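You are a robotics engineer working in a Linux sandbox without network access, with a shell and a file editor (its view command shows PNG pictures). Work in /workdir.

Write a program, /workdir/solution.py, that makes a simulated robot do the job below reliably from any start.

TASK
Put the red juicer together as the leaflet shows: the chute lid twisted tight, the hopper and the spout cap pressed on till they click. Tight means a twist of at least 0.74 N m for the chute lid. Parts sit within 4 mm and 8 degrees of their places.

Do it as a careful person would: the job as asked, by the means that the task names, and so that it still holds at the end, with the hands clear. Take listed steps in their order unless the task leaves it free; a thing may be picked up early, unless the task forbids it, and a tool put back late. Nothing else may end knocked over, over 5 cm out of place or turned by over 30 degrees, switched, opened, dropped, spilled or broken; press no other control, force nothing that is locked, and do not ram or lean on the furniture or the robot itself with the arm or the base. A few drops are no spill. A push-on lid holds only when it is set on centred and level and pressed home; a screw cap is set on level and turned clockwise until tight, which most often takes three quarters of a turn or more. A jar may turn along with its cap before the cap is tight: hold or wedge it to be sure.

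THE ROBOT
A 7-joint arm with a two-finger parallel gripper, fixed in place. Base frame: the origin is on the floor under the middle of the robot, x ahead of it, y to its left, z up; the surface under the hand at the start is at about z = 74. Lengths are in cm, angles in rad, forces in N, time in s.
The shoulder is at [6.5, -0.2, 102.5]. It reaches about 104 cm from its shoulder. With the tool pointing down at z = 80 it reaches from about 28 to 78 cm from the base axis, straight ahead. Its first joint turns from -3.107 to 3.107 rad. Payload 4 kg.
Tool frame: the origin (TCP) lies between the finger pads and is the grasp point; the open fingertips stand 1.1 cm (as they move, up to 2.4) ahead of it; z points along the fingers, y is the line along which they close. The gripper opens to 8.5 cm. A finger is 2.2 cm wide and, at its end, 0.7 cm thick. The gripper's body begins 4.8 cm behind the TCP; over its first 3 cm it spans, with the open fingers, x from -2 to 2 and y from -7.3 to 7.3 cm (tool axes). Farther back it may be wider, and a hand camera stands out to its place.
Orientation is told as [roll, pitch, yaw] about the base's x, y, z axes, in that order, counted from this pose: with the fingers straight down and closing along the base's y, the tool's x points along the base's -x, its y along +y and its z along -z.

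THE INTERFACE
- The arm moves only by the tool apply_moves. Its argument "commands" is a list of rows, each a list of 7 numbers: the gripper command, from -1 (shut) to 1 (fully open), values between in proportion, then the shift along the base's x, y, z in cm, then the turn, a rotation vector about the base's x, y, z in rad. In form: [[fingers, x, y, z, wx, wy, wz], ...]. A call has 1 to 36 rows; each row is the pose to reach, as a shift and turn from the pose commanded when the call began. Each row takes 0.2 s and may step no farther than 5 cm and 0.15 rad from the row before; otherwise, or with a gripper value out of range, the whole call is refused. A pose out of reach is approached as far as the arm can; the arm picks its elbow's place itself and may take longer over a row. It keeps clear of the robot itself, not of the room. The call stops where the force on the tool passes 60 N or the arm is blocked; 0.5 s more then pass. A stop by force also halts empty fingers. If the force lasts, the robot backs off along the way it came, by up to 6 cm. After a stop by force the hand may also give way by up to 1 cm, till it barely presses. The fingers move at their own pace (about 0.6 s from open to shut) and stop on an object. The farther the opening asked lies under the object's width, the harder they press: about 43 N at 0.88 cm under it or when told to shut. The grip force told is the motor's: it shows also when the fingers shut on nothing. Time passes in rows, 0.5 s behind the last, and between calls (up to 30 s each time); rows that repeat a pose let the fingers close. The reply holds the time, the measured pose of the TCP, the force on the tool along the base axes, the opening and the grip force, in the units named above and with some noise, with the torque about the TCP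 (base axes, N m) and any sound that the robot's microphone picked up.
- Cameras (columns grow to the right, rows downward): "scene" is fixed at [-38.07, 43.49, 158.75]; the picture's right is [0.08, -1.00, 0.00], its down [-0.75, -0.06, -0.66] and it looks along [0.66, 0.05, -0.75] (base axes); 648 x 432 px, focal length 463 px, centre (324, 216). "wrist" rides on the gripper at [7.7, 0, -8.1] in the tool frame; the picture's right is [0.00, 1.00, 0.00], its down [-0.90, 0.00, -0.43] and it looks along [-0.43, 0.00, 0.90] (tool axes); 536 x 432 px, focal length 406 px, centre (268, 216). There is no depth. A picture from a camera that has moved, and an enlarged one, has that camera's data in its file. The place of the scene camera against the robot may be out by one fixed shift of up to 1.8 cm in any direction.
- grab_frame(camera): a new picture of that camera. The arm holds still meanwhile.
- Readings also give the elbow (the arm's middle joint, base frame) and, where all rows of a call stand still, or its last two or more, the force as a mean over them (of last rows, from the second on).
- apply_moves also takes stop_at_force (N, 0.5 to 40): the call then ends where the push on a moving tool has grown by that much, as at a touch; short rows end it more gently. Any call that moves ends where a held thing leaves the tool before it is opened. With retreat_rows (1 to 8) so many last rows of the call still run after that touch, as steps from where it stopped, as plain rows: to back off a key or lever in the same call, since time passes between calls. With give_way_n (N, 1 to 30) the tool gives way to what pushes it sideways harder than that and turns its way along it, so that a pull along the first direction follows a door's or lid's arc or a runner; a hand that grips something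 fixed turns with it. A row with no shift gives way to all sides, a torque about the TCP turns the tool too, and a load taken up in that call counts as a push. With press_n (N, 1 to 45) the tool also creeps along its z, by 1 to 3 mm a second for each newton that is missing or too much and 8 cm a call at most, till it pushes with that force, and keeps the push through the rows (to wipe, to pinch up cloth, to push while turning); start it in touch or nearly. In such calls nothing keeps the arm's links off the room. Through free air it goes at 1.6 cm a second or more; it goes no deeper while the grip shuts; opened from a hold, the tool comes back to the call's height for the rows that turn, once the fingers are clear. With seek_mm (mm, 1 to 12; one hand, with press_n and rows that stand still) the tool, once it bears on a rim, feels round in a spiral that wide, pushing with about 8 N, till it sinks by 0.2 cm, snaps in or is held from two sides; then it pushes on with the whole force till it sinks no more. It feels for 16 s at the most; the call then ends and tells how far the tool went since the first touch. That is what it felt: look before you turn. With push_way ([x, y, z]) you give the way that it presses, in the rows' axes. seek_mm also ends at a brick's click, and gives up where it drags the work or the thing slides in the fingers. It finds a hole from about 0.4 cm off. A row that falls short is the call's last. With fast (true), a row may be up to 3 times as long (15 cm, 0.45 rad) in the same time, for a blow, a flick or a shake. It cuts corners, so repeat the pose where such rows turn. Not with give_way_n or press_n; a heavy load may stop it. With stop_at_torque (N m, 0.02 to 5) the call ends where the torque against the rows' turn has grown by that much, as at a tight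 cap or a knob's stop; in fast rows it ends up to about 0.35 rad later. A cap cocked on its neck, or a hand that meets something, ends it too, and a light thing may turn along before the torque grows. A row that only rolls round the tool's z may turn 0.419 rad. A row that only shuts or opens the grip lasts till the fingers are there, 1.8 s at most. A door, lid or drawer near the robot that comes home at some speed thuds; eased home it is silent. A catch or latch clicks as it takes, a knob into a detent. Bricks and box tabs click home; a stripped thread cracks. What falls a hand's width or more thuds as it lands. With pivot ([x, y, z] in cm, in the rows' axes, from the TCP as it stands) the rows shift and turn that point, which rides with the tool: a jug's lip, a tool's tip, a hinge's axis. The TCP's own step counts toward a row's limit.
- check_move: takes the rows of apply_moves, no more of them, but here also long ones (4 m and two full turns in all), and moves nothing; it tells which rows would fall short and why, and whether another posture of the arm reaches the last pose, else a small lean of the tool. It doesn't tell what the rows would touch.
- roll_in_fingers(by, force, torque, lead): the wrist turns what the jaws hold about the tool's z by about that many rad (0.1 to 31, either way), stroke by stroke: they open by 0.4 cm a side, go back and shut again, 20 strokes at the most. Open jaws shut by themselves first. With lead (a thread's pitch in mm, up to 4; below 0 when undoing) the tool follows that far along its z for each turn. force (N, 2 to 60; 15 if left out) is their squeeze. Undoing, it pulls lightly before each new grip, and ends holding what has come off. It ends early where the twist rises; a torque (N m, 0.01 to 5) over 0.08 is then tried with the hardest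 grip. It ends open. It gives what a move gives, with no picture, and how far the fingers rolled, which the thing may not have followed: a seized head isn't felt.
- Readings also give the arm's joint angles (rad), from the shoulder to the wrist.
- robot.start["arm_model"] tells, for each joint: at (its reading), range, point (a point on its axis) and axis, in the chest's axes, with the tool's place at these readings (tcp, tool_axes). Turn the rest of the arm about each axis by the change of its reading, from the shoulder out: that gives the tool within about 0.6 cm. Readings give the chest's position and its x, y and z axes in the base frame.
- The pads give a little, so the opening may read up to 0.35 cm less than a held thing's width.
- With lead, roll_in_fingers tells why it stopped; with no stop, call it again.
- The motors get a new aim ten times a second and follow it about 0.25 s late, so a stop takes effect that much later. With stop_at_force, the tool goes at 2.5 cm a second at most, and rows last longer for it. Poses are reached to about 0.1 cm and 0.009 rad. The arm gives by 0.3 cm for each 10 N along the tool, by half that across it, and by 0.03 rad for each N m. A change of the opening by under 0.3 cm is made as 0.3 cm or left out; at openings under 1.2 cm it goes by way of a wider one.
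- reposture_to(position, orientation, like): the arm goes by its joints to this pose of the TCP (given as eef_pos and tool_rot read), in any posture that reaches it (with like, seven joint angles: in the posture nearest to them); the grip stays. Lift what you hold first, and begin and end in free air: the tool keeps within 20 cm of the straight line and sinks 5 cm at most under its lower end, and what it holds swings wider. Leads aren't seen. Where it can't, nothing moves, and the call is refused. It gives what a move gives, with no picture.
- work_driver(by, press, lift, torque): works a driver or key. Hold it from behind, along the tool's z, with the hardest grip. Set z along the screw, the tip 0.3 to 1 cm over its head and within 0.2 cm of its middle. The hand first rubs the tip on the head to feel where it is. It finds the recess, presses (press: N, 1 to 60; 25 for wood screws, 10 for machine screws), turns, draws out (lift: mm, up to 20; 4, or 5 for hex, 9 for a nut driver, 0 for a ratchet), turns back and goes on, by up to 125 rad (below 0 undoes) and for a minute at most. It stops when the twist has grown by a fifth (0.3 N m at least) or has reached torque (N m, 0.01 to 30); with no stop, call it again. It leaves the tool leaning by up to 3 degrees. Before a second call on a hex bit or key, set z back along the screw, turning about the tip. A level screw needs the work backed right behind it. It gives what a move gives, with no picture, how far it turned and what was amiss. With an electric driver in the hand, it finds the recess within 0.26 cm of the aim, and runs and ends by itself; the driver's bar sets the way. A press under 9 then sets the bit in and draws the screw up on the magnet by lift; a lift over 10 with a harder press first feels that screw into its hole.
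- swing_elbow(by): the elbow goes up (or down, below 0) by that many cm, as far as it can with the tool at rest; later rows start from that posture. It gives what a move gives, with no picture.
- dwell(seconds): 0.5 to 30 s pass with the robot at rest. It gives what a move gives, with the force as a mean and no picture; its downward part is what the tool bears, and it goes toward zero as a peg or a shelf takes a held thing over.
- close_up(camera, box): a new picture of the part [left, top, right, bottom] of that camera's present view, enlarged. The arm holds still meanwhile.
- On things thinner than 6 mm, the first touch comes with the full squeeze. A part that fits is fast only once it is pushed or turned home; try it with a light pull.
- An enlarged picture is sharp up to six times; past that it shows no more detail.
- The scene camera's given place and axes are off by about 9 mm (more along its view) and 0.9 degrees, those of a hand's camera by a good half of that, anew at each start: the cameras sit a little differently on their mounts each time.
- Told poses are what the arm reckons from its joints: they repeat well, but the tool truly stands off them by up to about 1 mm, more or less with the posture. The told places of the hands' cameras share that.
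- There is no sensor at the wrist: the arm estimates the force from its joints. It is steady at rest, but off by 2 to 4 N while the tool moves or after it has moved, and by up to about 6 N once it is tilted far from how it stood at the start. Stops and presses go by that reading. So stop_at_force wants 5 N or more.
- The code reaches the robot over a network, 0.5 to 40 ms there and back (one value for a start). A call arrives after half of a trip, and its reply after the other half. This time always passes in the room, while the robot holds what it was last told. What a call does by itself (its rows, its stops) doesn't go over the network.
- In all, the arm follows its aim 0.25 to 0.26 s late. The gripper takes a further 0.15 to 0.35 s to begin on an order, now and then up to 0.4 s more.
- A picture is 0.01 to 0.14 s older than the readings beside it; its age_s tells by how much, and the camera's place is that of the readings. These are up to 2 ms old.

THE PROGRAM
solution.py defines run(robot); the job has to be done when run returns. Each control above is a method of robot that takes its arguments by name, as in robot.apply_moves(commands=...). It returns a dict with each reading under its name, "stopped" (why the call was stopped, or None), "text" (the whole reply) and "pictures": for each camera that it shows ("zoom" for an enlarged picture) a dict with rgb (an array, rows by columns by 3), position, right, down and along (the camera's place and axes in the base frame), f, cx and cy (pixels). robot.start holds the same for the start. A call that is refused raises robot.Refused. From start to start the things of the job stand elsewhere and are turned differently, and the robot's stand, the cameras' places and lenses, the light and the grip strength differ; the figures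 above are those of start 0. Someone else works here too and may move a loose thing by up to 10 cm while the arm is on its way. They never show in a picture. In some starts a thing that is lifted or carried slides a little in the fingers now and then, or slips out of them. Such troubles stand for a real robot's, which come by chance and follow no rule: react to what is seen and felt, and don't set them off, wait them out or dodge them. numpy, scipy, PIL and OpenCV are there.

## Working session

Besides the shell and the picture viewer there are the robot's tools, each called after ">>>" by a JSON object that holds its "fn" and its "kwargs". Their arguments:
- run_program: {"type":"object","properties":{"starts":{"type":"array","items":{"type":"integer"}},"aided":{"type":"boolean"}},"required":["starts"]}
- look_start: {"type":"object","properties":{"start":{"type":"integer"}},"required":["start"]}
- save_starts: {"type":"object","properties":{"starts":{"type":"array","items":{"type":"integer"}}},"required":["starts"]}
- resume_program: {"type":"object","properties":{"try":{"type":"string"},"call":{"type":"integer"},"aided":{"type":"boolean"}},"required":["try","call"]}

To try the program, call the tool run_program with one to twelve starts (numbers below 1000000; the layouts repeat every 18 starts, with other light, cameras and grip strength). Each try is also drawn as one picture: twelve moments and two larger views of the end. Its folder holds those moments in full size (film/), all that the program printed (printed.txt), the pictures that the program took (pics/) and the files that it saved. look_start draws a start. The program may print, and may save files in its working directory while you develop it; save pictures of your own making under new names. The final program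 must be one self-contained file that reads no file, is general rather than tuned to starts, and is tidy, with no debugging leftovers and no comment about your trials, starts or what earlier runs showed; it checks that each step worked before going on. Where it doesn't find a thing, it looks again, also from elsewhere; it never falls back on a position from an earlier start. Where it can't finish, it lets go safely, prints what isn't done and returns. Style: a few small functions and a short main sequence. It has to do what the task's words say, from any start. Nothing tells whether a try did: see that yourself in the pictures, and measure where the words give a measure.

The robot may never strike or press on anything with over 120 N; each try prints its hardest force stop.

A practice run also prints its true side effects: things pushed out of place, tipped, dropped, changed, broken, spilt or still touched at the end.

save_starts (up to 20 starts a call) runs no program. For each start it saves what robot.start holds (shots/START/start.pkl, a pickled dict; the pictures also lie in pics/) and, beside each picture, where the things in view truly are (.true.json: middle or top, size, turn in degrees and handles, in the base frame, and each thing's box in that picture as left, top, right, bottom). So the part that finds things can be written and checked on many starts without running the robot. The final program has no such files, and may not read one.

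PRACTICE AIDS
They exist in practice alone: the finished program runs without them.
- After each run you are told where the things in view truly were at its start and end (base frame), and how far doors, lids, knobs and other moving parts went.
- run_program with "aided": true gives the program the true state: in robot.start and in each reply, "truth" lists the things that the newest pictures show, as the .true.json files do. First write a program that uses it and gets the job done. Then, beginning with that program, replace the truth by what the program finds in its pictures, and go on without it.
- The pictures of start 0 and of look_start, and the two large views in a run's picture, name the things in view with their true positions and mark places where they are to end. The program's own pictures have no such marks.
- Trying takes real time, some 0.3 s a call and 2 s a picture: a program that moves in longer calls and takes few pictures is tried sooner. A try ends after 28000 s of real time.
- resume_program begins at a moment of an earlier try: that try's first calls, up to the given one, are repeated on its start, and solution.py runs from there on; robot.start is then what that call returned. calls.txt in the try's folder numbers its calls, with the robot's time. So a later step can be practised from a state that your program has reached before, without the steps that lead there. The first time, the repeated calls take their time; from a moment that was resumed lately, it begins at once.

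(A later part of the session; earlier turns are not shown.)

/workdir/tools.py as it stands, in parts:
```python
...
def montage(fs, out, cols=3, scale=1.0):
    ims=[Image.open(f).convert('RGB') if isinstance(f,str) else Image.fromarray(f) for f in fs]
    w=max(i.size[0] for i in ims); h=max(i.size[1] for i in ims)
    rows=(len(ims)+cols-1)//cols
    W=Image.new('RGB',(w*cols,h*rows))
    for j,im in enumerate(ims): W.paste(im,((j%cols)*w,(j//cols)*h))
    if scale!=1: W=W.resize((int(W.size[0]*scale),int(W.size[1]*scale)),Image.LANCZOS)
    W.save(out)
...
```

```bash
cd /workdir; head -n 60 runs/017_start0/printed.txt | cut -c1-250; echo; head -n 30 runs/018_start0/printed.txt | cut -c1-250
```

```text
 #1 grab_frame scene
 #2 apply 24 [26.04, 39.88, 108.88] [0.0, -0.002, 0.398] F [-0.2, 0.1, 1.5] T [-0.19, -0.21, 0.02] w 7.53 0.1 q 1.0 0.3 -0.1 1.3 0.0 1.5 2.4 
 #3 apply 1 [25.95, 39.76, 108.86] [0.0, -0.002, 0.396] F [0.1, 0.2, 2.4] T [-0.21, -0.07, -0.07] w 7.53 0.0 q 1.0 0.3 -0.1 1.3 0.0 1.5 2.4 
 #4 apply 1 [26.04, 39.77, 108.85] [0.0, -0.002, 0.407] F [-0.1, 0.2, 2.3] T [-0.31, -0.15, -0.06] w 7.53 0.1 q 1.0 0.3 -0.1 1.3 0.0 1.5 2.4 
 #5 apply 8 [25.96, 39.75, 100.87] [0.0, -0.001, 0.396] F [-0.1, 1.4, 1.2] T [-0.33, -0.18, 0.03] w 7.53 0.1 q 1.0 0.4 -0.1 1.5 0.1 1.2 2.4 
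 #6 apply 1 [26.07, 39.86, 100.89] [0.0, -0.002, 0.398] F [0.0, 1.3, 1.1] T [-0.36, -0.21, 0.03] w 7.53 0.0 q 1.0 0.4 -0.1 1.5 0.1 1.2 2.4 
 #7 apply 1 [25.99, 39.85, 100.9] [0.002, 0.007, 0.405] F [0.0, 1.2, 1.5] T [-0.29, -0.21, 0.06] w 7.53 0.0 q 1.0 0.4 -0.1 1.5 0.0 1.3 2.4 
 #8 apply 1 [25.96, 39.76, 100.9] [0.0, -0.001, 0.396] F [0.1, 1.0, 1.4] T [-0.27, -0.2, -0.03] w 7.53 0.1 q 1.0 0.4 -0.1 1.5 0.1 1.2 2.4 
 #9 apply 1 [25.94, 39.74, 100.92] [0.0, -0.002, 0.398] F [-0.2, 2.8, 1.3] T [-0.24, -0.15, -0.02] w 5.61 42.9 q 1.0 0.4 -0.1 1.5 0.1 1.2 2.4 ['mean force: [-0.04, 2.16, 1.36]']
 #10 grab_frame scene
    [([26.0, 39.7, 98.4], -123.0, 0), ([25.8, 39.6, 90.1], -44.0, 0), ([26.0, 39.8, 82.2], -45.0, 0)]
 #11 apply 12 [26.02, 39.79, 100.72] [0.0, -0.002, -0.801] F [3.0, 0.0, 1.7] T [-0.03, -0.15, 0.23] w 5.61 41.8 q 1.2 0.4 0.1 1.5 -0.0 1.2 1.3 
 #12 grab_frame scene
    [([26.0, 39.7, 98.2], 168.0, 0), ([25.9, 39.6, 90.1], -48.0, 0), ([26.0, 39.8, 82.2], -45.0, 0)]
 #13 apply 1 [26.03, 39.8, 100.71] [0.0, -0.002, -0.827] F [1.6, -0.1, 1.3] T [-0.06, -0.08, 0.34] w 5.61 42.2 q 1.2 0.4 0.1 1.5 -0.0 1.2 1.3 
 #14 grab_frame scene
    [([26.0, 39.7, 98.2], 166.0, 0), ([25.9, 39.6, 90.1], -48.0, 0), ([26.0, 39.8, 82.2], -45.0, 0)]
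 #15 apply 1 [26.03, 39.8, 100.7] [0.0, -0.002, -0.855] F [2.7, 0.2, 1.4] T [-0.04, -0.17, 0.31] w 5.61 42.1 q 1.2 0.4 0.1 1.5 -0.1 1.2 1.2 
 #16 grab_frame scene
    [([26.0, 39.7, 98.2], 165.0, 0), ([25.9, 39.6, 90.1], -48.0, 0), ([26.0, 39.8, 82.2], -45.0, 0)]
 #17 apply 1 [26.04, 39.8, 100.7] [0.0, -0.002, -0.883] F [1.2, 0.3, 1.2] T [-0.09, -0.19, 0.39] w 5.61 42.3 q 1.2 0.4 0.1 1.5 -0.1 1.2 1.2 
 #18 grab_frame scene
    [([26.1, 39.7, 98.2], 163.0, 0), ([25.9, 39.6, 90.1], -48.0, 0), ([26.0, 39.8, 82.2], -45.0, 0)]
 #19 apply 1 [26.03, 39.8, 100.69] [0.0, -0.002, -0.911] F [3.0, 1.0, 1.2] T [-0.17, -0.2, 0.51] w 5.61 42.8 q 1.2 0.4 0.2 1.5 -0.1 1.2 1.2 
 #20 grab_frame scene
    [([26.0, 39.7, 98.2], 162.0, 0), ([25.9, 39.6, 90.1], -48.0, 0), ([26.0, 39.8, 82.2], -45.0, 0)]
 #21 apply 1 [26.04, 39.8, 100.69] [0.0, -0.002, -0.939] F [1.8, 0.8, 0.9] T [-0.18, -0.04, 0.57] w 5.61 42.7 q 1.2 0.4 0.2 1.5 -0.1 1.2 1.2 
 #22 grab_frame scene
    [([26.1, 39.7, 98.2], 160.0, 0), ([25.9, 39.6, 90.1], -48.0, 0), ([26.0, 39.8, 82.2], -45.0, 0)]
 #23 apply 1 [26.03, 39.8, 100.68] [0.0, -0.002, -0.967] F [3.5, 1.1, 1.0] T [-0.17, -0.07, 0.64] w 5.61 42.7 q 1.2 0.4 0.2 1.5 -0.1 1.2 1.1 
 #24 grab_frame scene
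    [([26.0, 39.7, 98.2], 158.0, 0), ([25.9, 39.6, 90.1], -48.0, 0), ([26.0, 39.8, 82.2], -45.0, 0)]
 #25 apply 1 [26.03, 39.8, 100.68] [0.0, -0.002, -0.995] F [1.9, 0.5, 1.1] T [-0.16, -0.08, 0.66] w 5.61 42.2 q 1.2 0.4 0.2 1.5 -0.1 1.2 1.1 
 #26 grab_frame scene
    [([26.0, 39.7, 98.2], 157.0, 0), ([25.9, 39.6, 90.1], -48.0, 0), ([26.0, 39.8, 82.2], -45.0, 0)]
 #27 apply 1 [26.03, 39.8, 100.67] [0.0, -0.002, -1.023] F [3.6, 0.8, 1.3] T [-0.14, -0.01, 0.59] w 5.61 42.8 q 1.2 0.4 0.2 1.5 -0.1 1.2 1.1 
 #28 grab_frame scene
    [([26.0, 39.7, 98.1], 155.0, 0), ([25.9, 39.6, 90.1], -48.0, 0), ([26.0, 39.8, 82.2], -45.0, 0)]
 #29 apply 1 [26.04, 39.8, 100.67] [0.0, -0.002, -1.052] F [2.2, 0.8, 0.9] T [-0.12, 0.02, 0.63] w 5.61 42.2 q 1.2 0.4 0.2 1.5 -0.1 1.2 1.0 
 #30 grab_frame scene
    [([26.0, 39.7, 98.1], 153.0, 0), ([25.9, 39.6, 90.1], -48.0, 0), ([26.0, 39.8, 82.2], -45.0, 0)]
 #31 apply 1 [26.03, 39.78, 100.65] [0.0, -0.002, -1.084] F [4.0, 0.7, 1.1] T [-0.09, 0.09, 0.67] w 5.61 42.3 q 1.2 0.4 0.2 1.5 -0.1 1.2 1.0 
 #32 grab_frame scene
    [([26.0, 39.7, 98.1], 152.0, 0), ([25.9, 39.6, 90.1], -48.0, 0), ([26.0, 39.8, 82.2], -45.0, 0)]
 #33 apply 1 [26.03, 39.78, 100.65] [0.0, -0.002, -1.11] F [4.1, 1.2, 1.2] T [-0.17, 0.03, 0.72] w 5.61 42.4 q 1.2 0.4 0.2 1.5 -0.1 1.2 1.0 
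 #34 grab_frame scene
    [([26.0, 39.7, 98.1], 150.0, 0), ([25.9, 39.6, 90.1], -48.0, 0), ([26.0, 39.8, 82.2], -45.0, 0)]
 #35 apply 1 [26.03, 39.78, 100.65] [0.0, -0.002, -1.14] F [4.0, 1.2, 1.3] T [-0.06, -0.05, 0.78] w 5.61 42.7 q 1.2 0.4 0.2 1.5 -0.1 1.2 1.0 
 #36 grab_frame scene
    [([26.0, 39.7, 98.1], 149.0, 0), ([25.9, 39.6, 90.1], -48.0, 0), ([26.0, 39.8, 82.2], -45.0, 0)]
 #37 apply 1 [26.03, 39.78, 100.64] [0.0, -0.001, -1.171] F [2.3, 1.5, 1.3] T [-0.06, -0.01, 0.73] w 5.61 43.0 q 1.2 0.4 0.2 1.5 -0.1 1.2 0.9 
 #38 grab_frame scene
    [([26.0, 39.7, 98.1], 147.0, 0), ([25.9, 39.6, 90.1], -48.0, 0), ([26.0, 39.8, 82.2], -45.0, 0)]
 #39 apply 1 [26.01, 39.76, 100.64] [0.002, -0.001, -1.202] F [3.4, 1.5, 1.3] T [0.03, -0.11, 0.75] w 5.61 41.7 q 1.2 0.4 0.2 1.6 -0.1 1.2 0.9 
 #40 grab_frame scene
    [([26.0, 39.7, 98.1], 145.0, 0), ([25.9, 39.6, 90.1], -48.0, 0), ([26.0, 39.8, 82.2], -45.0, 0)]
 #41 apply 1 [26.04, 39.78, 100.64] [0.0, 0.0, -1.227] F [1.7, 1.3, 0.7] T [-0.08, -0.32, 0.76] w 5.61 42.2 q 1.2 0.4 0.2 1.5 -0.1 1.2 0.9 
 #42 grab_frame scene
    [([26.0, 39.7, 98.1], 144.0, 0), ([25.9, 39.6, 90.1], -48.0, 0), ([26.0, 39.8, 82.2], -45.0, 0)]
 #43 apply 1 [26.0, 39.76, 100.65] [0.004, 0.0, -1.255] F [3.7, 0.9, -1.4] T [-0.06, -0.1, 0.72] w 5.61 42.1 q 1.3 0.4 0.2 1.6 -0.1 1.2 0.9 

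 #1 grab_frame scene
 #2 apply 2 [25.97, 39.82, 111.16] [-0.003, 0.002, -2.199] F [0.3, 0.2, 1.2] T [-0.09, -0.01, -0.02] w 4.68 0.1 q 1.4 0.3 0.4 1.3 -0.1 1.6 -0.1 
 #3 apply 21 6 [26.02, 39.81, 106.43] [0.0, -0.002, -2.199] F [0.7, -0.4, 2.4] T [0.0, 0.02, 0.07] w 4.68 0.0 q 1.4 0.3 0.4 1.4 -0.1 1.4 -0.1 ["stopped in row 20: the force on the tool changed by as much as was asked; the commanded pose now lies on t
[0.02       0.01       0.27746713]
 #4 close_up scene [307, 112, 439, 200]
 #5 apply 6 8 [0, 0, -1] [26.03, 39.83, 106.39] [0.0, 0.002, -2.201] F [0.2, -1.2, 8.1] T [-0.03, 0.01, 0.07] w 4.71 0.9 q 1.4 0.3 0.4 1.4 -0.1 1.4 -0.1 ['mean force: [0.28, -1.16, 7.05]']
 #6 grab_frame wrist
   TRUE {'name': 'feed hopper', 'centre': [26.0, 39.8, 104.8], 'size': [9.9, 9.9, 4.4], 'yaw': 42.0, 'tilt': 0, 'foot_top_z': [102.6, 107.0]}
 #7 apply 6 12 [0, 0, -1] [26.04, 39.84, 106.35] [0.0, 0.005, -2.201] F [-0.3, -1.9, 11.3] T [-0.03, -0.03, 0.06] w 4.71 0.8 q 1.4 0.3 0.4 1.4 -0.1 1.4 -0.1 ['mean force: [-0.24, -1.84, 10.96]']
 #8 grab_frame wrist
   TRUE {'name': 'feed hopper', 'centre': [26.0, 39.8, 104.8], 'size': [9.9, 9.9, 4.4], 'yaw': 42.0, 'tilt': 0, 'foot_top_z': [102.6, 107.0]}
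 #9 apply 6 16 [0, 0, -1] [26.07, 39.83, 106.33] [0.0, 0.005, -2.201] F [-0.9, -2.7, 15.3] T [-0.14, -0.03, 0.04] w 4.77 2.1 q 1.4 0.3 0.4 1.4 -0.1 1.4 -0.1 ['mean force: [-0.8, -2.72, 15.28]']
 #10 grab_frame wrist
   TRUE {'name': 'feed hopper', 'centre': [26.0, 39.8, 104.8], 'size': [9.9, 9.9, 4.4], 'yaw': 42.0, 'tilt': 0, 'foot_top_z': [102.6, 107.0]}
 #11 apply 6 20 [0, 0, -1] [26.06, 39.83, 106.32] [0.0, 0.007, -2.201] F [0.0, -2.5, 18.6] T [-0.18, -0.06, 0.07] w 4.8 2.4 q 1.4 0.3 0.4 1.4 -0.1 1.4 -0.1 ['mean force: [-1.1, -3.29, 19.47]']
 #12 grab_frame wrist
   TRUE {'name': 'feed hopper', 'centre': [26.0, 39.8, 104.8], 'size': [9.9, 9.9, 4.4], 'yaw': 42.0, 'tilt': 0, 'foot_top_z': [102.6, 107.0]}
 #13 apply 6 24 [0, 0, -1] [26.02, 39.86, 106.19] [0.003, 0.004, -2.199] F [-1.4, -2.5, 21.7] T [-0.33, 0.01, -0.11] w 4.68 5.3 q 1.4 0.3 0.4 1.4 -0.1 1.4 -0.1 ['mean force: [-1.14, -2.82, 22.5]', 'heard: snap']
 #14 grab_frame wrist
   TRUE {'name': 'feed hopper', 'centre': [26.0, 39.7, 104.7], 'size': [9.9, 9.9, 4.4], 'yaw': 42.0, 'tilt': 0, 'foot_top_z': [102.5, 106.9]}
 #15 apply 6 [26.01, 39.8, 108.71] [0.003, 0.002, -2.199] F [0.4, 0.2, 0.4] T [-0.09, -0.17, -0.32] w 4.53 0.1 q 1.3 0.3 0.4 1.3 -0.1 1.5 -0.1 ['stopped in row 3: the held thing left the tool; the commanded pose is now the measured one']
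 #16 grab_frame wrist
   TRUE {'name': 'feed hopper', 'centre': [26.0, 39.7, 104.7], 'size': [9.9, 9.9, 4.4], 'yaw': 42.0, 'tilt': 0, 'foot_top_z': [102.5, 106.9]}
===== food pusher
plan food pusher -4.99 pitch 0.0 clear 2.5 2.5
 #17 apply 15 [45.82, 10.64, 93.86] [0.002, 0.002, -2.215] F [-0.1, 0.5, 0.8] T [-0.15, -0.08, 0.08] w 5.52 0.1 q 0.6 0.4 0.5 1.8 -0.2 1.0 0.9 
 #18 swing 10 [45.81, 10.63, 93.85] [0.002, 0.002, -2.215] F [-0.1, 0.5, 0.8] T [-0.14, -0.08, 0.07] w 5.52 0.1 q 0.6 0.4 0.5 1.8 -0.2 1.0 0.9 ['out of reach, approached as far as the arm can: row 1']
 #19 grab_frame wrist
   TRUE {'name': 'food pusher', 'centre': [45.8, 10.6, 79.6], 'size': [5.6, 5.6, 11.2], 'yaw': -17.0, 'tilt': 0, 'foot_top_z': [74.0, 85.2]}
 #20 apply 2 [45.79, 10.59, 88.04] [-0.002, -0.003, -2.215] F [0.0, 0.1, 2.2] T [-0.14, -0.09, 0.03] w 5.52 0.1 q 0.6 0.5 0.5 1.9 -0.3 0.9 0.9 
```

```bash
cd /workdir; sed -n 60,200p runs/017_start0/printed.txt | cut -c1-215 | grep -v grab_frame | head -120; ls runs/017_start0; head -n 25 runs/013_start0/printed.txt | cut -c1-230
```

```text
 #43 apply 1 [26.0, 39.76, 100.65] [0.004, 0.0, -1.255] F [3.7, 0.9, -1.4] T [-0.06, -0.1, 0.72] w 5.61 42.1 q 1.3 0.4 0.2 1.6 -0.1 1.2 0.9 
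    [([26.0, 39.7, 98.1], 142.0, 0), ([25.9, 39.6, 90.1], -48.0, 0), ([26.0, 39.8, 82.2], -45.0, 0)]
 #45 apply 1 [25.98, 39.75, 100.7] [0.002, 0.005, -1.288] F [1.4, 1.6, 0.5] T [-0.05, -0.2, 0.62] w 5.61 42.4 q 1.3 0.4 0.2 1.6 -0.1 1.2 0.8 
    [([26.0, 39.7, 98.2], 142.0, 1), ([25.9, 39.6, 90.1], -48.0, 1), ([26.0, 39.8, 82.2], -45.0, 0)]
 #47 apply 1 [26.01, 39.78, 100.69] [0.0, -0.002, -1.32] F [1.0, -0.1, 0.7] T [-0.13, -0.09, 0.55] w 5.61 41.8 q 1.3 0.4 0.2 1.5 -0.1 1.2 0.8 
    [([26.0, 39.7, 98.1], 142.0, 0), ([25.9, 39.6, 90.1], -48.0, 0), ([26.0, 39.8, 82.2], -45.0, 0)]
 #49 apply 1 [26.01, 39.81, 100.7] [0.0, -0.002, -1.354] F [0.9, 0.5, 0.9] T [-0.03, -0.09, 0.5] w 5.55 41.9 q 1.3 0.4 0.2 1.5 -0.1 1.2 0.8 
    [([26.0, 39.7, 98.1], 142.0, 0), ([25.9, 39.6, 90.1], -48.0, 0), ([26.0, 39.8, 82.2], -45.0, 0)]
 #51 apply 1 [26.02, 39.75, 100.75] [0.002, 0.003, -1.389] F [1.7, 1.1, 1.0] T [0.04, -0.35, 0.41] w 5.52 41.1 q 1.3 0.4 0.2 1.6 -0.1 1.2 0.7 
    [([26.0, 39.7, 98.1], 142.0, 0), ([25.9, 39.6, 90.1], -48.0, 0), ([26.0, 39.8, 82.2], -45.0, 0)]
 #53 apply 1 [25.99, 39.76, 100.76] [0.003, 0.0, -1.417] F [1.6, 1.2, 0.6] T [0.03, -0.17, 0.45] w 5.52 40.1 q 1.3 0.4 0.2 1.6 -0.1 1.2 0.7 
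    [([26.0, 39.7, 98.1], 142.0, 0), ([25.9, 39.6, 90.1], -48.0, 0), ([26.0, 39.8, 82.2], -45.0, 0)]
 #55 apply 1 [26.02, 39.74, 100.76] [0.002, 0.0, -1.436] F [1.1, -0.4, 0.4] T [-0.15, -0.32, 0.88] w 5.49 39.4 q 1.3 0.4 0.2 1.6 -0.1 1.2 0.7 
    [([26.0, 39.7, 98.1], 142.0, 0), ([25.9, 39.6, 90.1], -48.0, 0), ([26.0, 39.8, 82.2], -45.0, 0)]
 #57 apply 1 [26.05, 39.72, 100.76] [0.002, -0.003, -1.459] F [1.2, -0.7, 0.6] T [-0.17, -0.31, 1.07] w 5.52 39.5 q 1.3 0.4 0.2 1.5 -0.1 1.2 0.7 
    [([26.0, 39.8, 98.1], 142.0, 0), ([25.9, 39.6, 90.1], -48.0, 0), ([26.0, 39.8, 82.2], -45.0, 0)]
 #59 apply 1 [25.99, 39.71, 100.78] [0.003, -0.005, -1.486] F [2.7, -0.6, 0.9] T [-0.09, 0.14, 1.03] w 5.52 39.8 q 1.3 0.4 0.2 1.5 -0.1 1.2 0.6 
    [([26.0, 39.8, 98.1], 142.0, 0), ([25.9, 39.6, 90.1], -49.0, 0), ([25.9, 39.8, 82.2], -46.0, 0)]
 #61 apply 1 [25.98, 39.76, 100.79] [0.0, 0.0, -1.517] F [0.7, -0.4, 0.9] T [-0.06, -0.07, 1.06] w 5.52 40.2 q 1.3 0.4 0.2 1.6 -0.1 1.2 0.6 
    [([26.0, 39.8, 98.1], 141.0, 0), ([25.9, 39.6, 90.1], -49.0, 0), ([25.9, 39.8, 82.2], -46.0, 0)]
 #63 apply 1 [25.99, 39.7, 100.79] [0.002, 0.0, -1.539] F [0.6, -0.8, 1.0] T [-0.17, -0.15, 1.25] w 5.55 41.3 q 1.3 0.4 0.3 1.6 -0.1 1.2 0.6 
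    [([26.0, 39.8, 98.1], 141.0, 0), ([25.9, 39.6, 90.1], -49.0, 0), ([25.9, 39.8, 82.2], -46.0, 0)]
 #65 apply 1 [25.99, 39.71, 100.69] [-0.007, -0.002, -1.583] F [-0.6, 0.9, 1.3] T [-0.33, -0.1, -0.16] w 6.48 0.0 q 1.3 0.4 0.3 1.5 -0.1 1.2 0.6 ['mean force: [-0.3, 0.44, 1.04]']
 #66 apply 6 [25.92, 39.78, 108.71] [-0.007, 0.0, -1.583] F [-0.2, 0.8, 1.2] T [-0.1, -0.14, 0.07] w 6.48 0.0 q 1.3 0.3 0.3 1.3 -0.1 1.5 0.5 
    [([26.0, 39.7, 98.1], 142.0, 0), ([25.9, 39.6, 90.1], -49.0, 0), ([25.9, 39.8, 82.2], -46.0, 0)]
===== feed hopper
plan feed hopper -4.96 pitch 0.0 clear 2.5 2.5
 #68 apply 10 [34.97, 21.53, 88.8] [0.003, -0.005, -2.13] F [0.4, 1.1, 1.3] T [-0.2, 0.07, -0.05] w 1.95 0.1 q 1.0 0.4 0.4 2.0 -0.2 0.8 0.6 
 #69 apply 1 [34.95, 21.66, 88.8] [-0.002, 0.002, -2.127] F [0.1, 0.5, 1.3] T [-0.11, 0.01, 0.0] w 1.95 0.0 q 1.0 0.4 0.4 2.0 -0.2 0.8 0.6 
 #70 apply 1 [34.96, 21.55, 88.82] [-0.002, 0.002, -2.127] F [0.0, 0.8, 1.1] T [-0.16, 0.04, 0.01] w 1.95 0.1 q 1.0 0.4 0.4 2.0 -0.2 0.8 0.6 
   TRUE {'name': 'feed hopper', 'centre': [39.1, 19.0, 76.2], 'size': [9.9, 9.9, 4.4], 'yaw': 48.0, 'tilt': 0, 'foot_top_z': [74.0, 78.4]}
 #72 apply 3 [34.9, 21.6, 81.58] [0.003, -0.002, -2.136] F [0.7, 0.6, 0.9] T [0.0, 0.1, 0.04] w 1.95 0.0 q 0.9 0.5 0.4 2.1 -0.3 0.6 0.7 
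 #73 apply 4 10 [34.96, 21.61, 79.82] [0.004, -0.002, -2.127] F [0.6, 0.8, 1.4] T [-0.09, 0.03, 0.1] w 1.95 0.0 q 0.9 0.6 0.3 2.1 -0.4 0.5 0.7 
 #74 apply 1 [34.96, 21.61, 79.83] [0.004, -0.002, -2.127] F [0.6, 0.9, 1.4] T [-0.08, 0.05, 0.1] w 0.48 39.8 q 0.9 0.6 0.3 2.1 -0.4 0.5 0.7 ['mean force: [0.65, 0.86, 1.39]']
 #75 apply 2 [34.94, 21.62, 82.81] [-0.004, 0.005, -2.128] F [-0.1, -0.4, 0.6] T [0.02, -0.27, -0.13] w 0.48 39.5 q 0.9 0.5 0.4 2.1 -0.3 0.6 0.7 
   TRUE {'name': 'feed hopper', 'centre': [39.0, 19.1, 79.2], 'size': [9.9, 9.9, 4.4], 'yaw': 48.0, 'tilt': 1, 'foot_top_z': [76.9, 81.4]}
 #77 apply 14 [22.13, 42.77, 111.97] [0.005, 0.0, -2.234] F [0.2, 0.1, 1.0] T [-0.14, -0.01, 0.02] w 0.48 39.5 q 1.5 0.4 0.4 1.2 -0.1 1.6 -0.2 
 #78 apply 1 [22.15, 42.65, 112.01] [0.004, 0.0, -2.234] F [0.2, 0.5, 0.7] T [-0.17, 0.06, 0.02] w 0.48 40.0 q 1.5 0.4 0.4 1.2 -0.1 1.6 -0.2 
 #79 apply 1 [22.14, 42.73, 112.0] [-0.009, 0.0, -2.234] F [0.9, 0.7, 0.6] T [-0.31, 0.11, 0.0] w 0.48 39.8 q 1.5 0.4 0.4 1.2 -0.1 1.6 -0.2 
 #80 apply 1 [22.11, 42.74, 112.01] [0.002, 0.0, -2.234] F [0.7, 0.9, 0.2] T [-0.29, 0.09, -0.03] w 0.48 40.0 q 1.5 0.4 0.4 1.2 -0.1 1.6 -0.2 
   TRUE {'name': 'feed hopper', 'centre': [25.9, 39.8, 108.4], 'size': [9.9, 9.9, 4.4], 'yaw': 42.0, 'tilt': 0, 'foot_top_z': [106.2, 110.6]}
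 #82 close_up scene [272, 67, 478, 204]
 #83 apply 8 6 [22.19, 42.74, 108.43] [0.003, 0.0, -2.234] F [0.7, -0.4, 1.4] T [-0.08, -0.14, 0.0] w 0.48 39.7 q 1.5 0.4 0.4 1.3 -0.1 1.5 -0.2 
 #84 apply 12 6 [22.18, 42.75, 108.41] [0.003, 0.0, -2.234] F [0.7, -0.5, 2.4] T [-0.09, -0.14, 0.02] w 0.48 39.8 q 1.5 0.4 0.4 1.3 -0.1 1.5 -0.2 ["stopped in row 5: the force on the tool changed by as much as was a
   seat error [0.04 0.03 0.41]
 #85 close_up scene [306, 89, 444, 181]
 #86 apply 6 6 [0, 0, -1] [22.17, 42.73, 108.4] [0.004, 0.003, -2.234] F [0.6, 0.9, 6.5] T [-0.12, -0.15, -0.01] w 0.48 40.0 q 1.5 0.4 0.4 1.3 -0.1 1.5 -0.2 ['mean force: [0.55, -0.35, 4.99]']
   TRUE {'name': 'feed hopper', 'centre': [26.0, 39.7, 104.8], 'size': [9.9, 9.9, 4.4], 'yaw': 42.0, 'tilt': 1, 'foot_top_z': [102.6, 107.1]}
 #88 apply 6 10 [0, 0, -1] [22.14, 42.77, 108.33] [0.006, 0.002, -2.234] F [0.3, -0.2, 9.4] T [-0.25, -0.16, -0.03] w 0.48 40.0 q 1.5 0.4 0.4 1.3 -0.1 1.5 -0.2 ['mean force: [0.34, -0.27, 8.84]']
   TRUE {'name': 'feed hopper', 'centre': [26.0, 39.8, 104.8], 'size': [9.9, 9.9, 4.4], 'yaw': 42.0, 'tilt': 1, 'foot_top_z': [102.5, 107.1]}
 #90 apply 6 14 [0, 0, -1] [22.06, 42.8, 108.16] [0.007, 0.004, -2.234] F [0.2, 0.7, 13.2] T [-0.31, -0.19, -0.04] w 0.48 40.1 q 1.5 0.4 0.4 1.3 -0.1 1.5 -0.2 ['mean force: [0.18, 0.94, 12.04]']
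   TRUE {'name': 'feed hopper', 'centre': [25.9, 39.8, 104.8], 'size': [9.9, 9.9, 4.4], 'yaw': 42.0, 'tilt': 3, 'foot_top_z': [102.3, 107.3]}
 #92 close_up scene [307, 112, 439, 200]
 #93 apply 1 [22.11, 42.78, 108.38] [0.007, 0.005, -2.232] F [1.2, -0.4, 1.2] T [-0.03, 0.08, -0.22] w 1.29 0.0 q 1.5 0.4 0.4 1.3 -0.1 1.5 -0.2 ['mean force: [1.31, -0.49, 1.33]']
 #94 apply 6 [22.17, 42.66, 115.44] [0.0, 0.0, -2.234] F [0.4, 0.5, 0.9] T [0.01, -0.03, -0.36] w 1.29 0.1 q 1.4 0.4 0.4 1.1 -0.1 1.7 -0.2 
   TRUE {'name': 'feed hopper', 'centre': [26.0, 39.8, 104.8], 'size': [9.9, 9.9, 4.4], 'yaw': 42.0, 'tilt': 0, 'foot_top_z': [102.6, 107.0]}
   SEAT [ 26.   39.7 102.2] got [ 26.   39.8 102.6]
 #96 close_up scene [307, 112, 439, 200]
calls.txt
film
film.png
pics
printed.txt
solution.py
 #1 grab_frame scene
===== spout cap
plan spout cap -2.42 pitch -0.21 clear 2.2 2.5
 #2 apply 19 [12.35, 38.68, 85.73] [-0.002, -0.215, 0.297] F [1.1, 0.7, 0.4] T [-0.26, 0.27, -0.25] w 4.2 0.1 q 1.5 0.4 -0.1 2.0 0.4 0.6 1.6 
 #3 apply 1 [12.37, 38.78, 85.87] [0.0, -0.206, 0.295] F [0.9, 0.5, 0.5] T [-0.26, 0.09, -0.25] w 4.2 0.0 q 1.5 0.4 -0.1 2.0 0.4 0.6 1.6 
 #4 apply 1 [12.39, 38.68, 85.84] [0.0, -0.206, 0.295] F [0.8, 0.5, 0.6] T [-0.28, 0.05, -0.24] w 4.2 0.1 q 1.5 0.4 -0.1 2.0 0.4 0.6 1.6 
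 #5 grab_frame wrist
   TRUE {'name': 'spout cap', 'centre': [12.7, 38.8, 75.0], 'size': [2.4, 2.4, 2.1], 'yaw': -153.0, 'tilt': 0, 'foot_top_z': [74.0, 76.1]}
 #6 apply 2 [12.3, 38.69, 78.95] [-0.002, -0.215, 0.295] F [-0.9, 0.2, 1.0] T [-0.32, -0.29, 0.07] w 4.2 0.1 q 1.6 0.6 0.0 2.1 0.5 0.4 1.4 
 #7 apply 1 [12.31, 38.67, 79.09] [0.003, -0.208, 0.295] F [-0.7, 0.2, 0.7] T [-0.29, -0.15, 0.08] w 4.2 0.3 q 1.6 0.6 0.0 2.1 0.5 0.4 1.4 
 #8 apply 1 [12.34, 38.67, 78.98] [0.001, -0.206, 0.295] F [-0.6, 0.0, 0.9] T [-0.25, -0.12, 0.12] w 4.2 0.0 q 1.6 0.6 0.0 2.1 0.5 0.4 1.4 
 #9 apply 5 10 [12.35, 38.67, 76.77] [-0.002, -0.214, 0.302] F [1.0, -0.2, 1.1] T [-0.24, 0.02, 0.05] w 4.2 0.1 q 1.6 0.6 0.0 2.1 0.5 0.4 1.4 
 #10 apply 1 [12.35, 38.67, 76.78] [-0.002, -0.214, 0.302] F [0.9, -0.3, 1.1] T [-0.21, 0.04, 0.07] w 2.37 42.4 q 1.6 0.6 0.0 2.1 0.5 0.4 1.4 ['mean force: [0.95, -0.29, 1.09]']
 #11 apply 3 [12.33, 38.7, 79.85] [0.0, -0.208, 0.3] F [0.2, -0.8, 1.1] T [-0.14, 0.05, -0.15] w 2.37 43.1 q 1.6 0.6 0.0 2.1 0.5 0.5 1.5 
 #12 grab_frame wrist
   TRUE {'name': 'spout cap', 'centre': [12.7, 38.8, 78.1], 'size': [2.4, 2.4, 2.1], 'yaw': -154.0, 'tilt': 0, 'foot_top_z': [77.0, 79.2]}
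 #13 apply 9 [18.4, 46.87, 94.83] [-0.002, -0.208, 0.801] F [-0.8, 0.2, 0.2] T [-0.17, -0.44, -0.08] w 2.37 43.4 q 1.2 0.4 -0.3 1.7 0.3 0.9 2.3 
 #14 apply 1 [18.22, 46.78, 94.85] [-0.002, -0.21, 0.801] F [-0.3, 0.4, 0.4] T [-0.16, -0.2, -0.12] w 2.37 43.1 q 1.2 0.4 -0.3 1.7 0.3 0.9 2.3 
 #15 apply 1 [18.32, 46.8, 94.73] [0.005, -0.216, 0.808] F [-0.4, 0.8, 0.9] T [-0.28, -0.22, -0.08] w 2.37 42.8 q 1.2 0.4 -0.3 1.7 0.3 0.9 2.3 
 #16 apply 1 [18.29, 46.74, 94.82] [0.003, -0.203, 0.799] F [-0.2, 0.2, -0.2] T [-0.23, -0.11, 0.04] w 2.37 42.5 q 1.2 0.4 -0.3 1.7 0.3 0.9 2.3 
 #17 grab_frame wrist
   TRUE {'name': 'spout cap', 'centre': [18.5, 47.0, 93.1], 'size': [2.4, 2.4, 2.1], 'yaw': -125.0, 'tilt': 1, 'foot_top_z': [92.0, 94.2]}
 #18 close_up scene [232, 148, 426, 278]
 #19 apply 4 5 [18.26, 46.83, 93.18] [-0.002, -0.209, 0.801] F [-0.1, -0.6, 1.6] T [-0.07, -0.06, 0.02] w 2.37 42.7 q 1.2 0.4 -0.3 1.7 0.3 0.8 2.3 
 #20 apply 5 5 [18.36, 46.86, 92.57] [-0.002, -0.209, 0.801] F [0.3, 0.0, 0.9] T [-0.24, 0.13, 0.07] w 2.37 42.4 q 1.2 0.4 -0.3 1.8 0.3 0.8 2.3 
```

```bash
cd /workdir; for r in 004 007 010 013 014 017 018; do echo $r $(ls runs/${r}_start0/pics/*.png | wc -l); done; ls runs/010_start0/pics/*.png | xargs -n1 basename | tr '\n' ' '; cat runs/010_start0/pics/$(ls runs/010_start0/pics | grep wrist.json | head -1); python -c "
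from tools import *
fs=sorted(glob.glob('runs/010_start0/pics/*wrist.png'))
montage(fs[:20],'pics/m0.png',5,0.6)
fs=sorted(glob.glob('runs/014_start0/pics/*wrist.png'))
print(len(fs))
montage(fs[:20],'pics/m1.png',5,0.6)
"
```

```text
004 28
007 106
010 33
013 18
014 30
017 42
018 17
000_scene.png 000_wrist.png 001_scene.png 003_wrist.png 009_wrist.png 015_wrist.png 016_zoom.png 020_zoom.png 023_wrist.png 029_wrist.png 035_wrist.png 041_wrist.png 042_zoom.png 045_zoom.png 049_wrist.png 055_wrist.png 061_wrist.png 065_wrist.png 066_zoom.png 069_zoom.png 073_wrist.png 079_wrist.png 086_wrist.png 089_wrist.png 090_zoom.png 092_zoom.png 095_wrist.png 099_wrist.png 107_wrist.png 113_wrist.png 114_zoom.png 118_zoom.png 121_wrist.png {"position": [11.85, 32.13, 118.77], "right": [0.0012, 1.0, 0.0011], "down": [0.9027, -0.0015, 0.4303], "along": [0.4303, 0.0005, -0.9027], "f": 405.8, "cx": 268.0, "cy": 216.0, "age_s": 0.1}16
```

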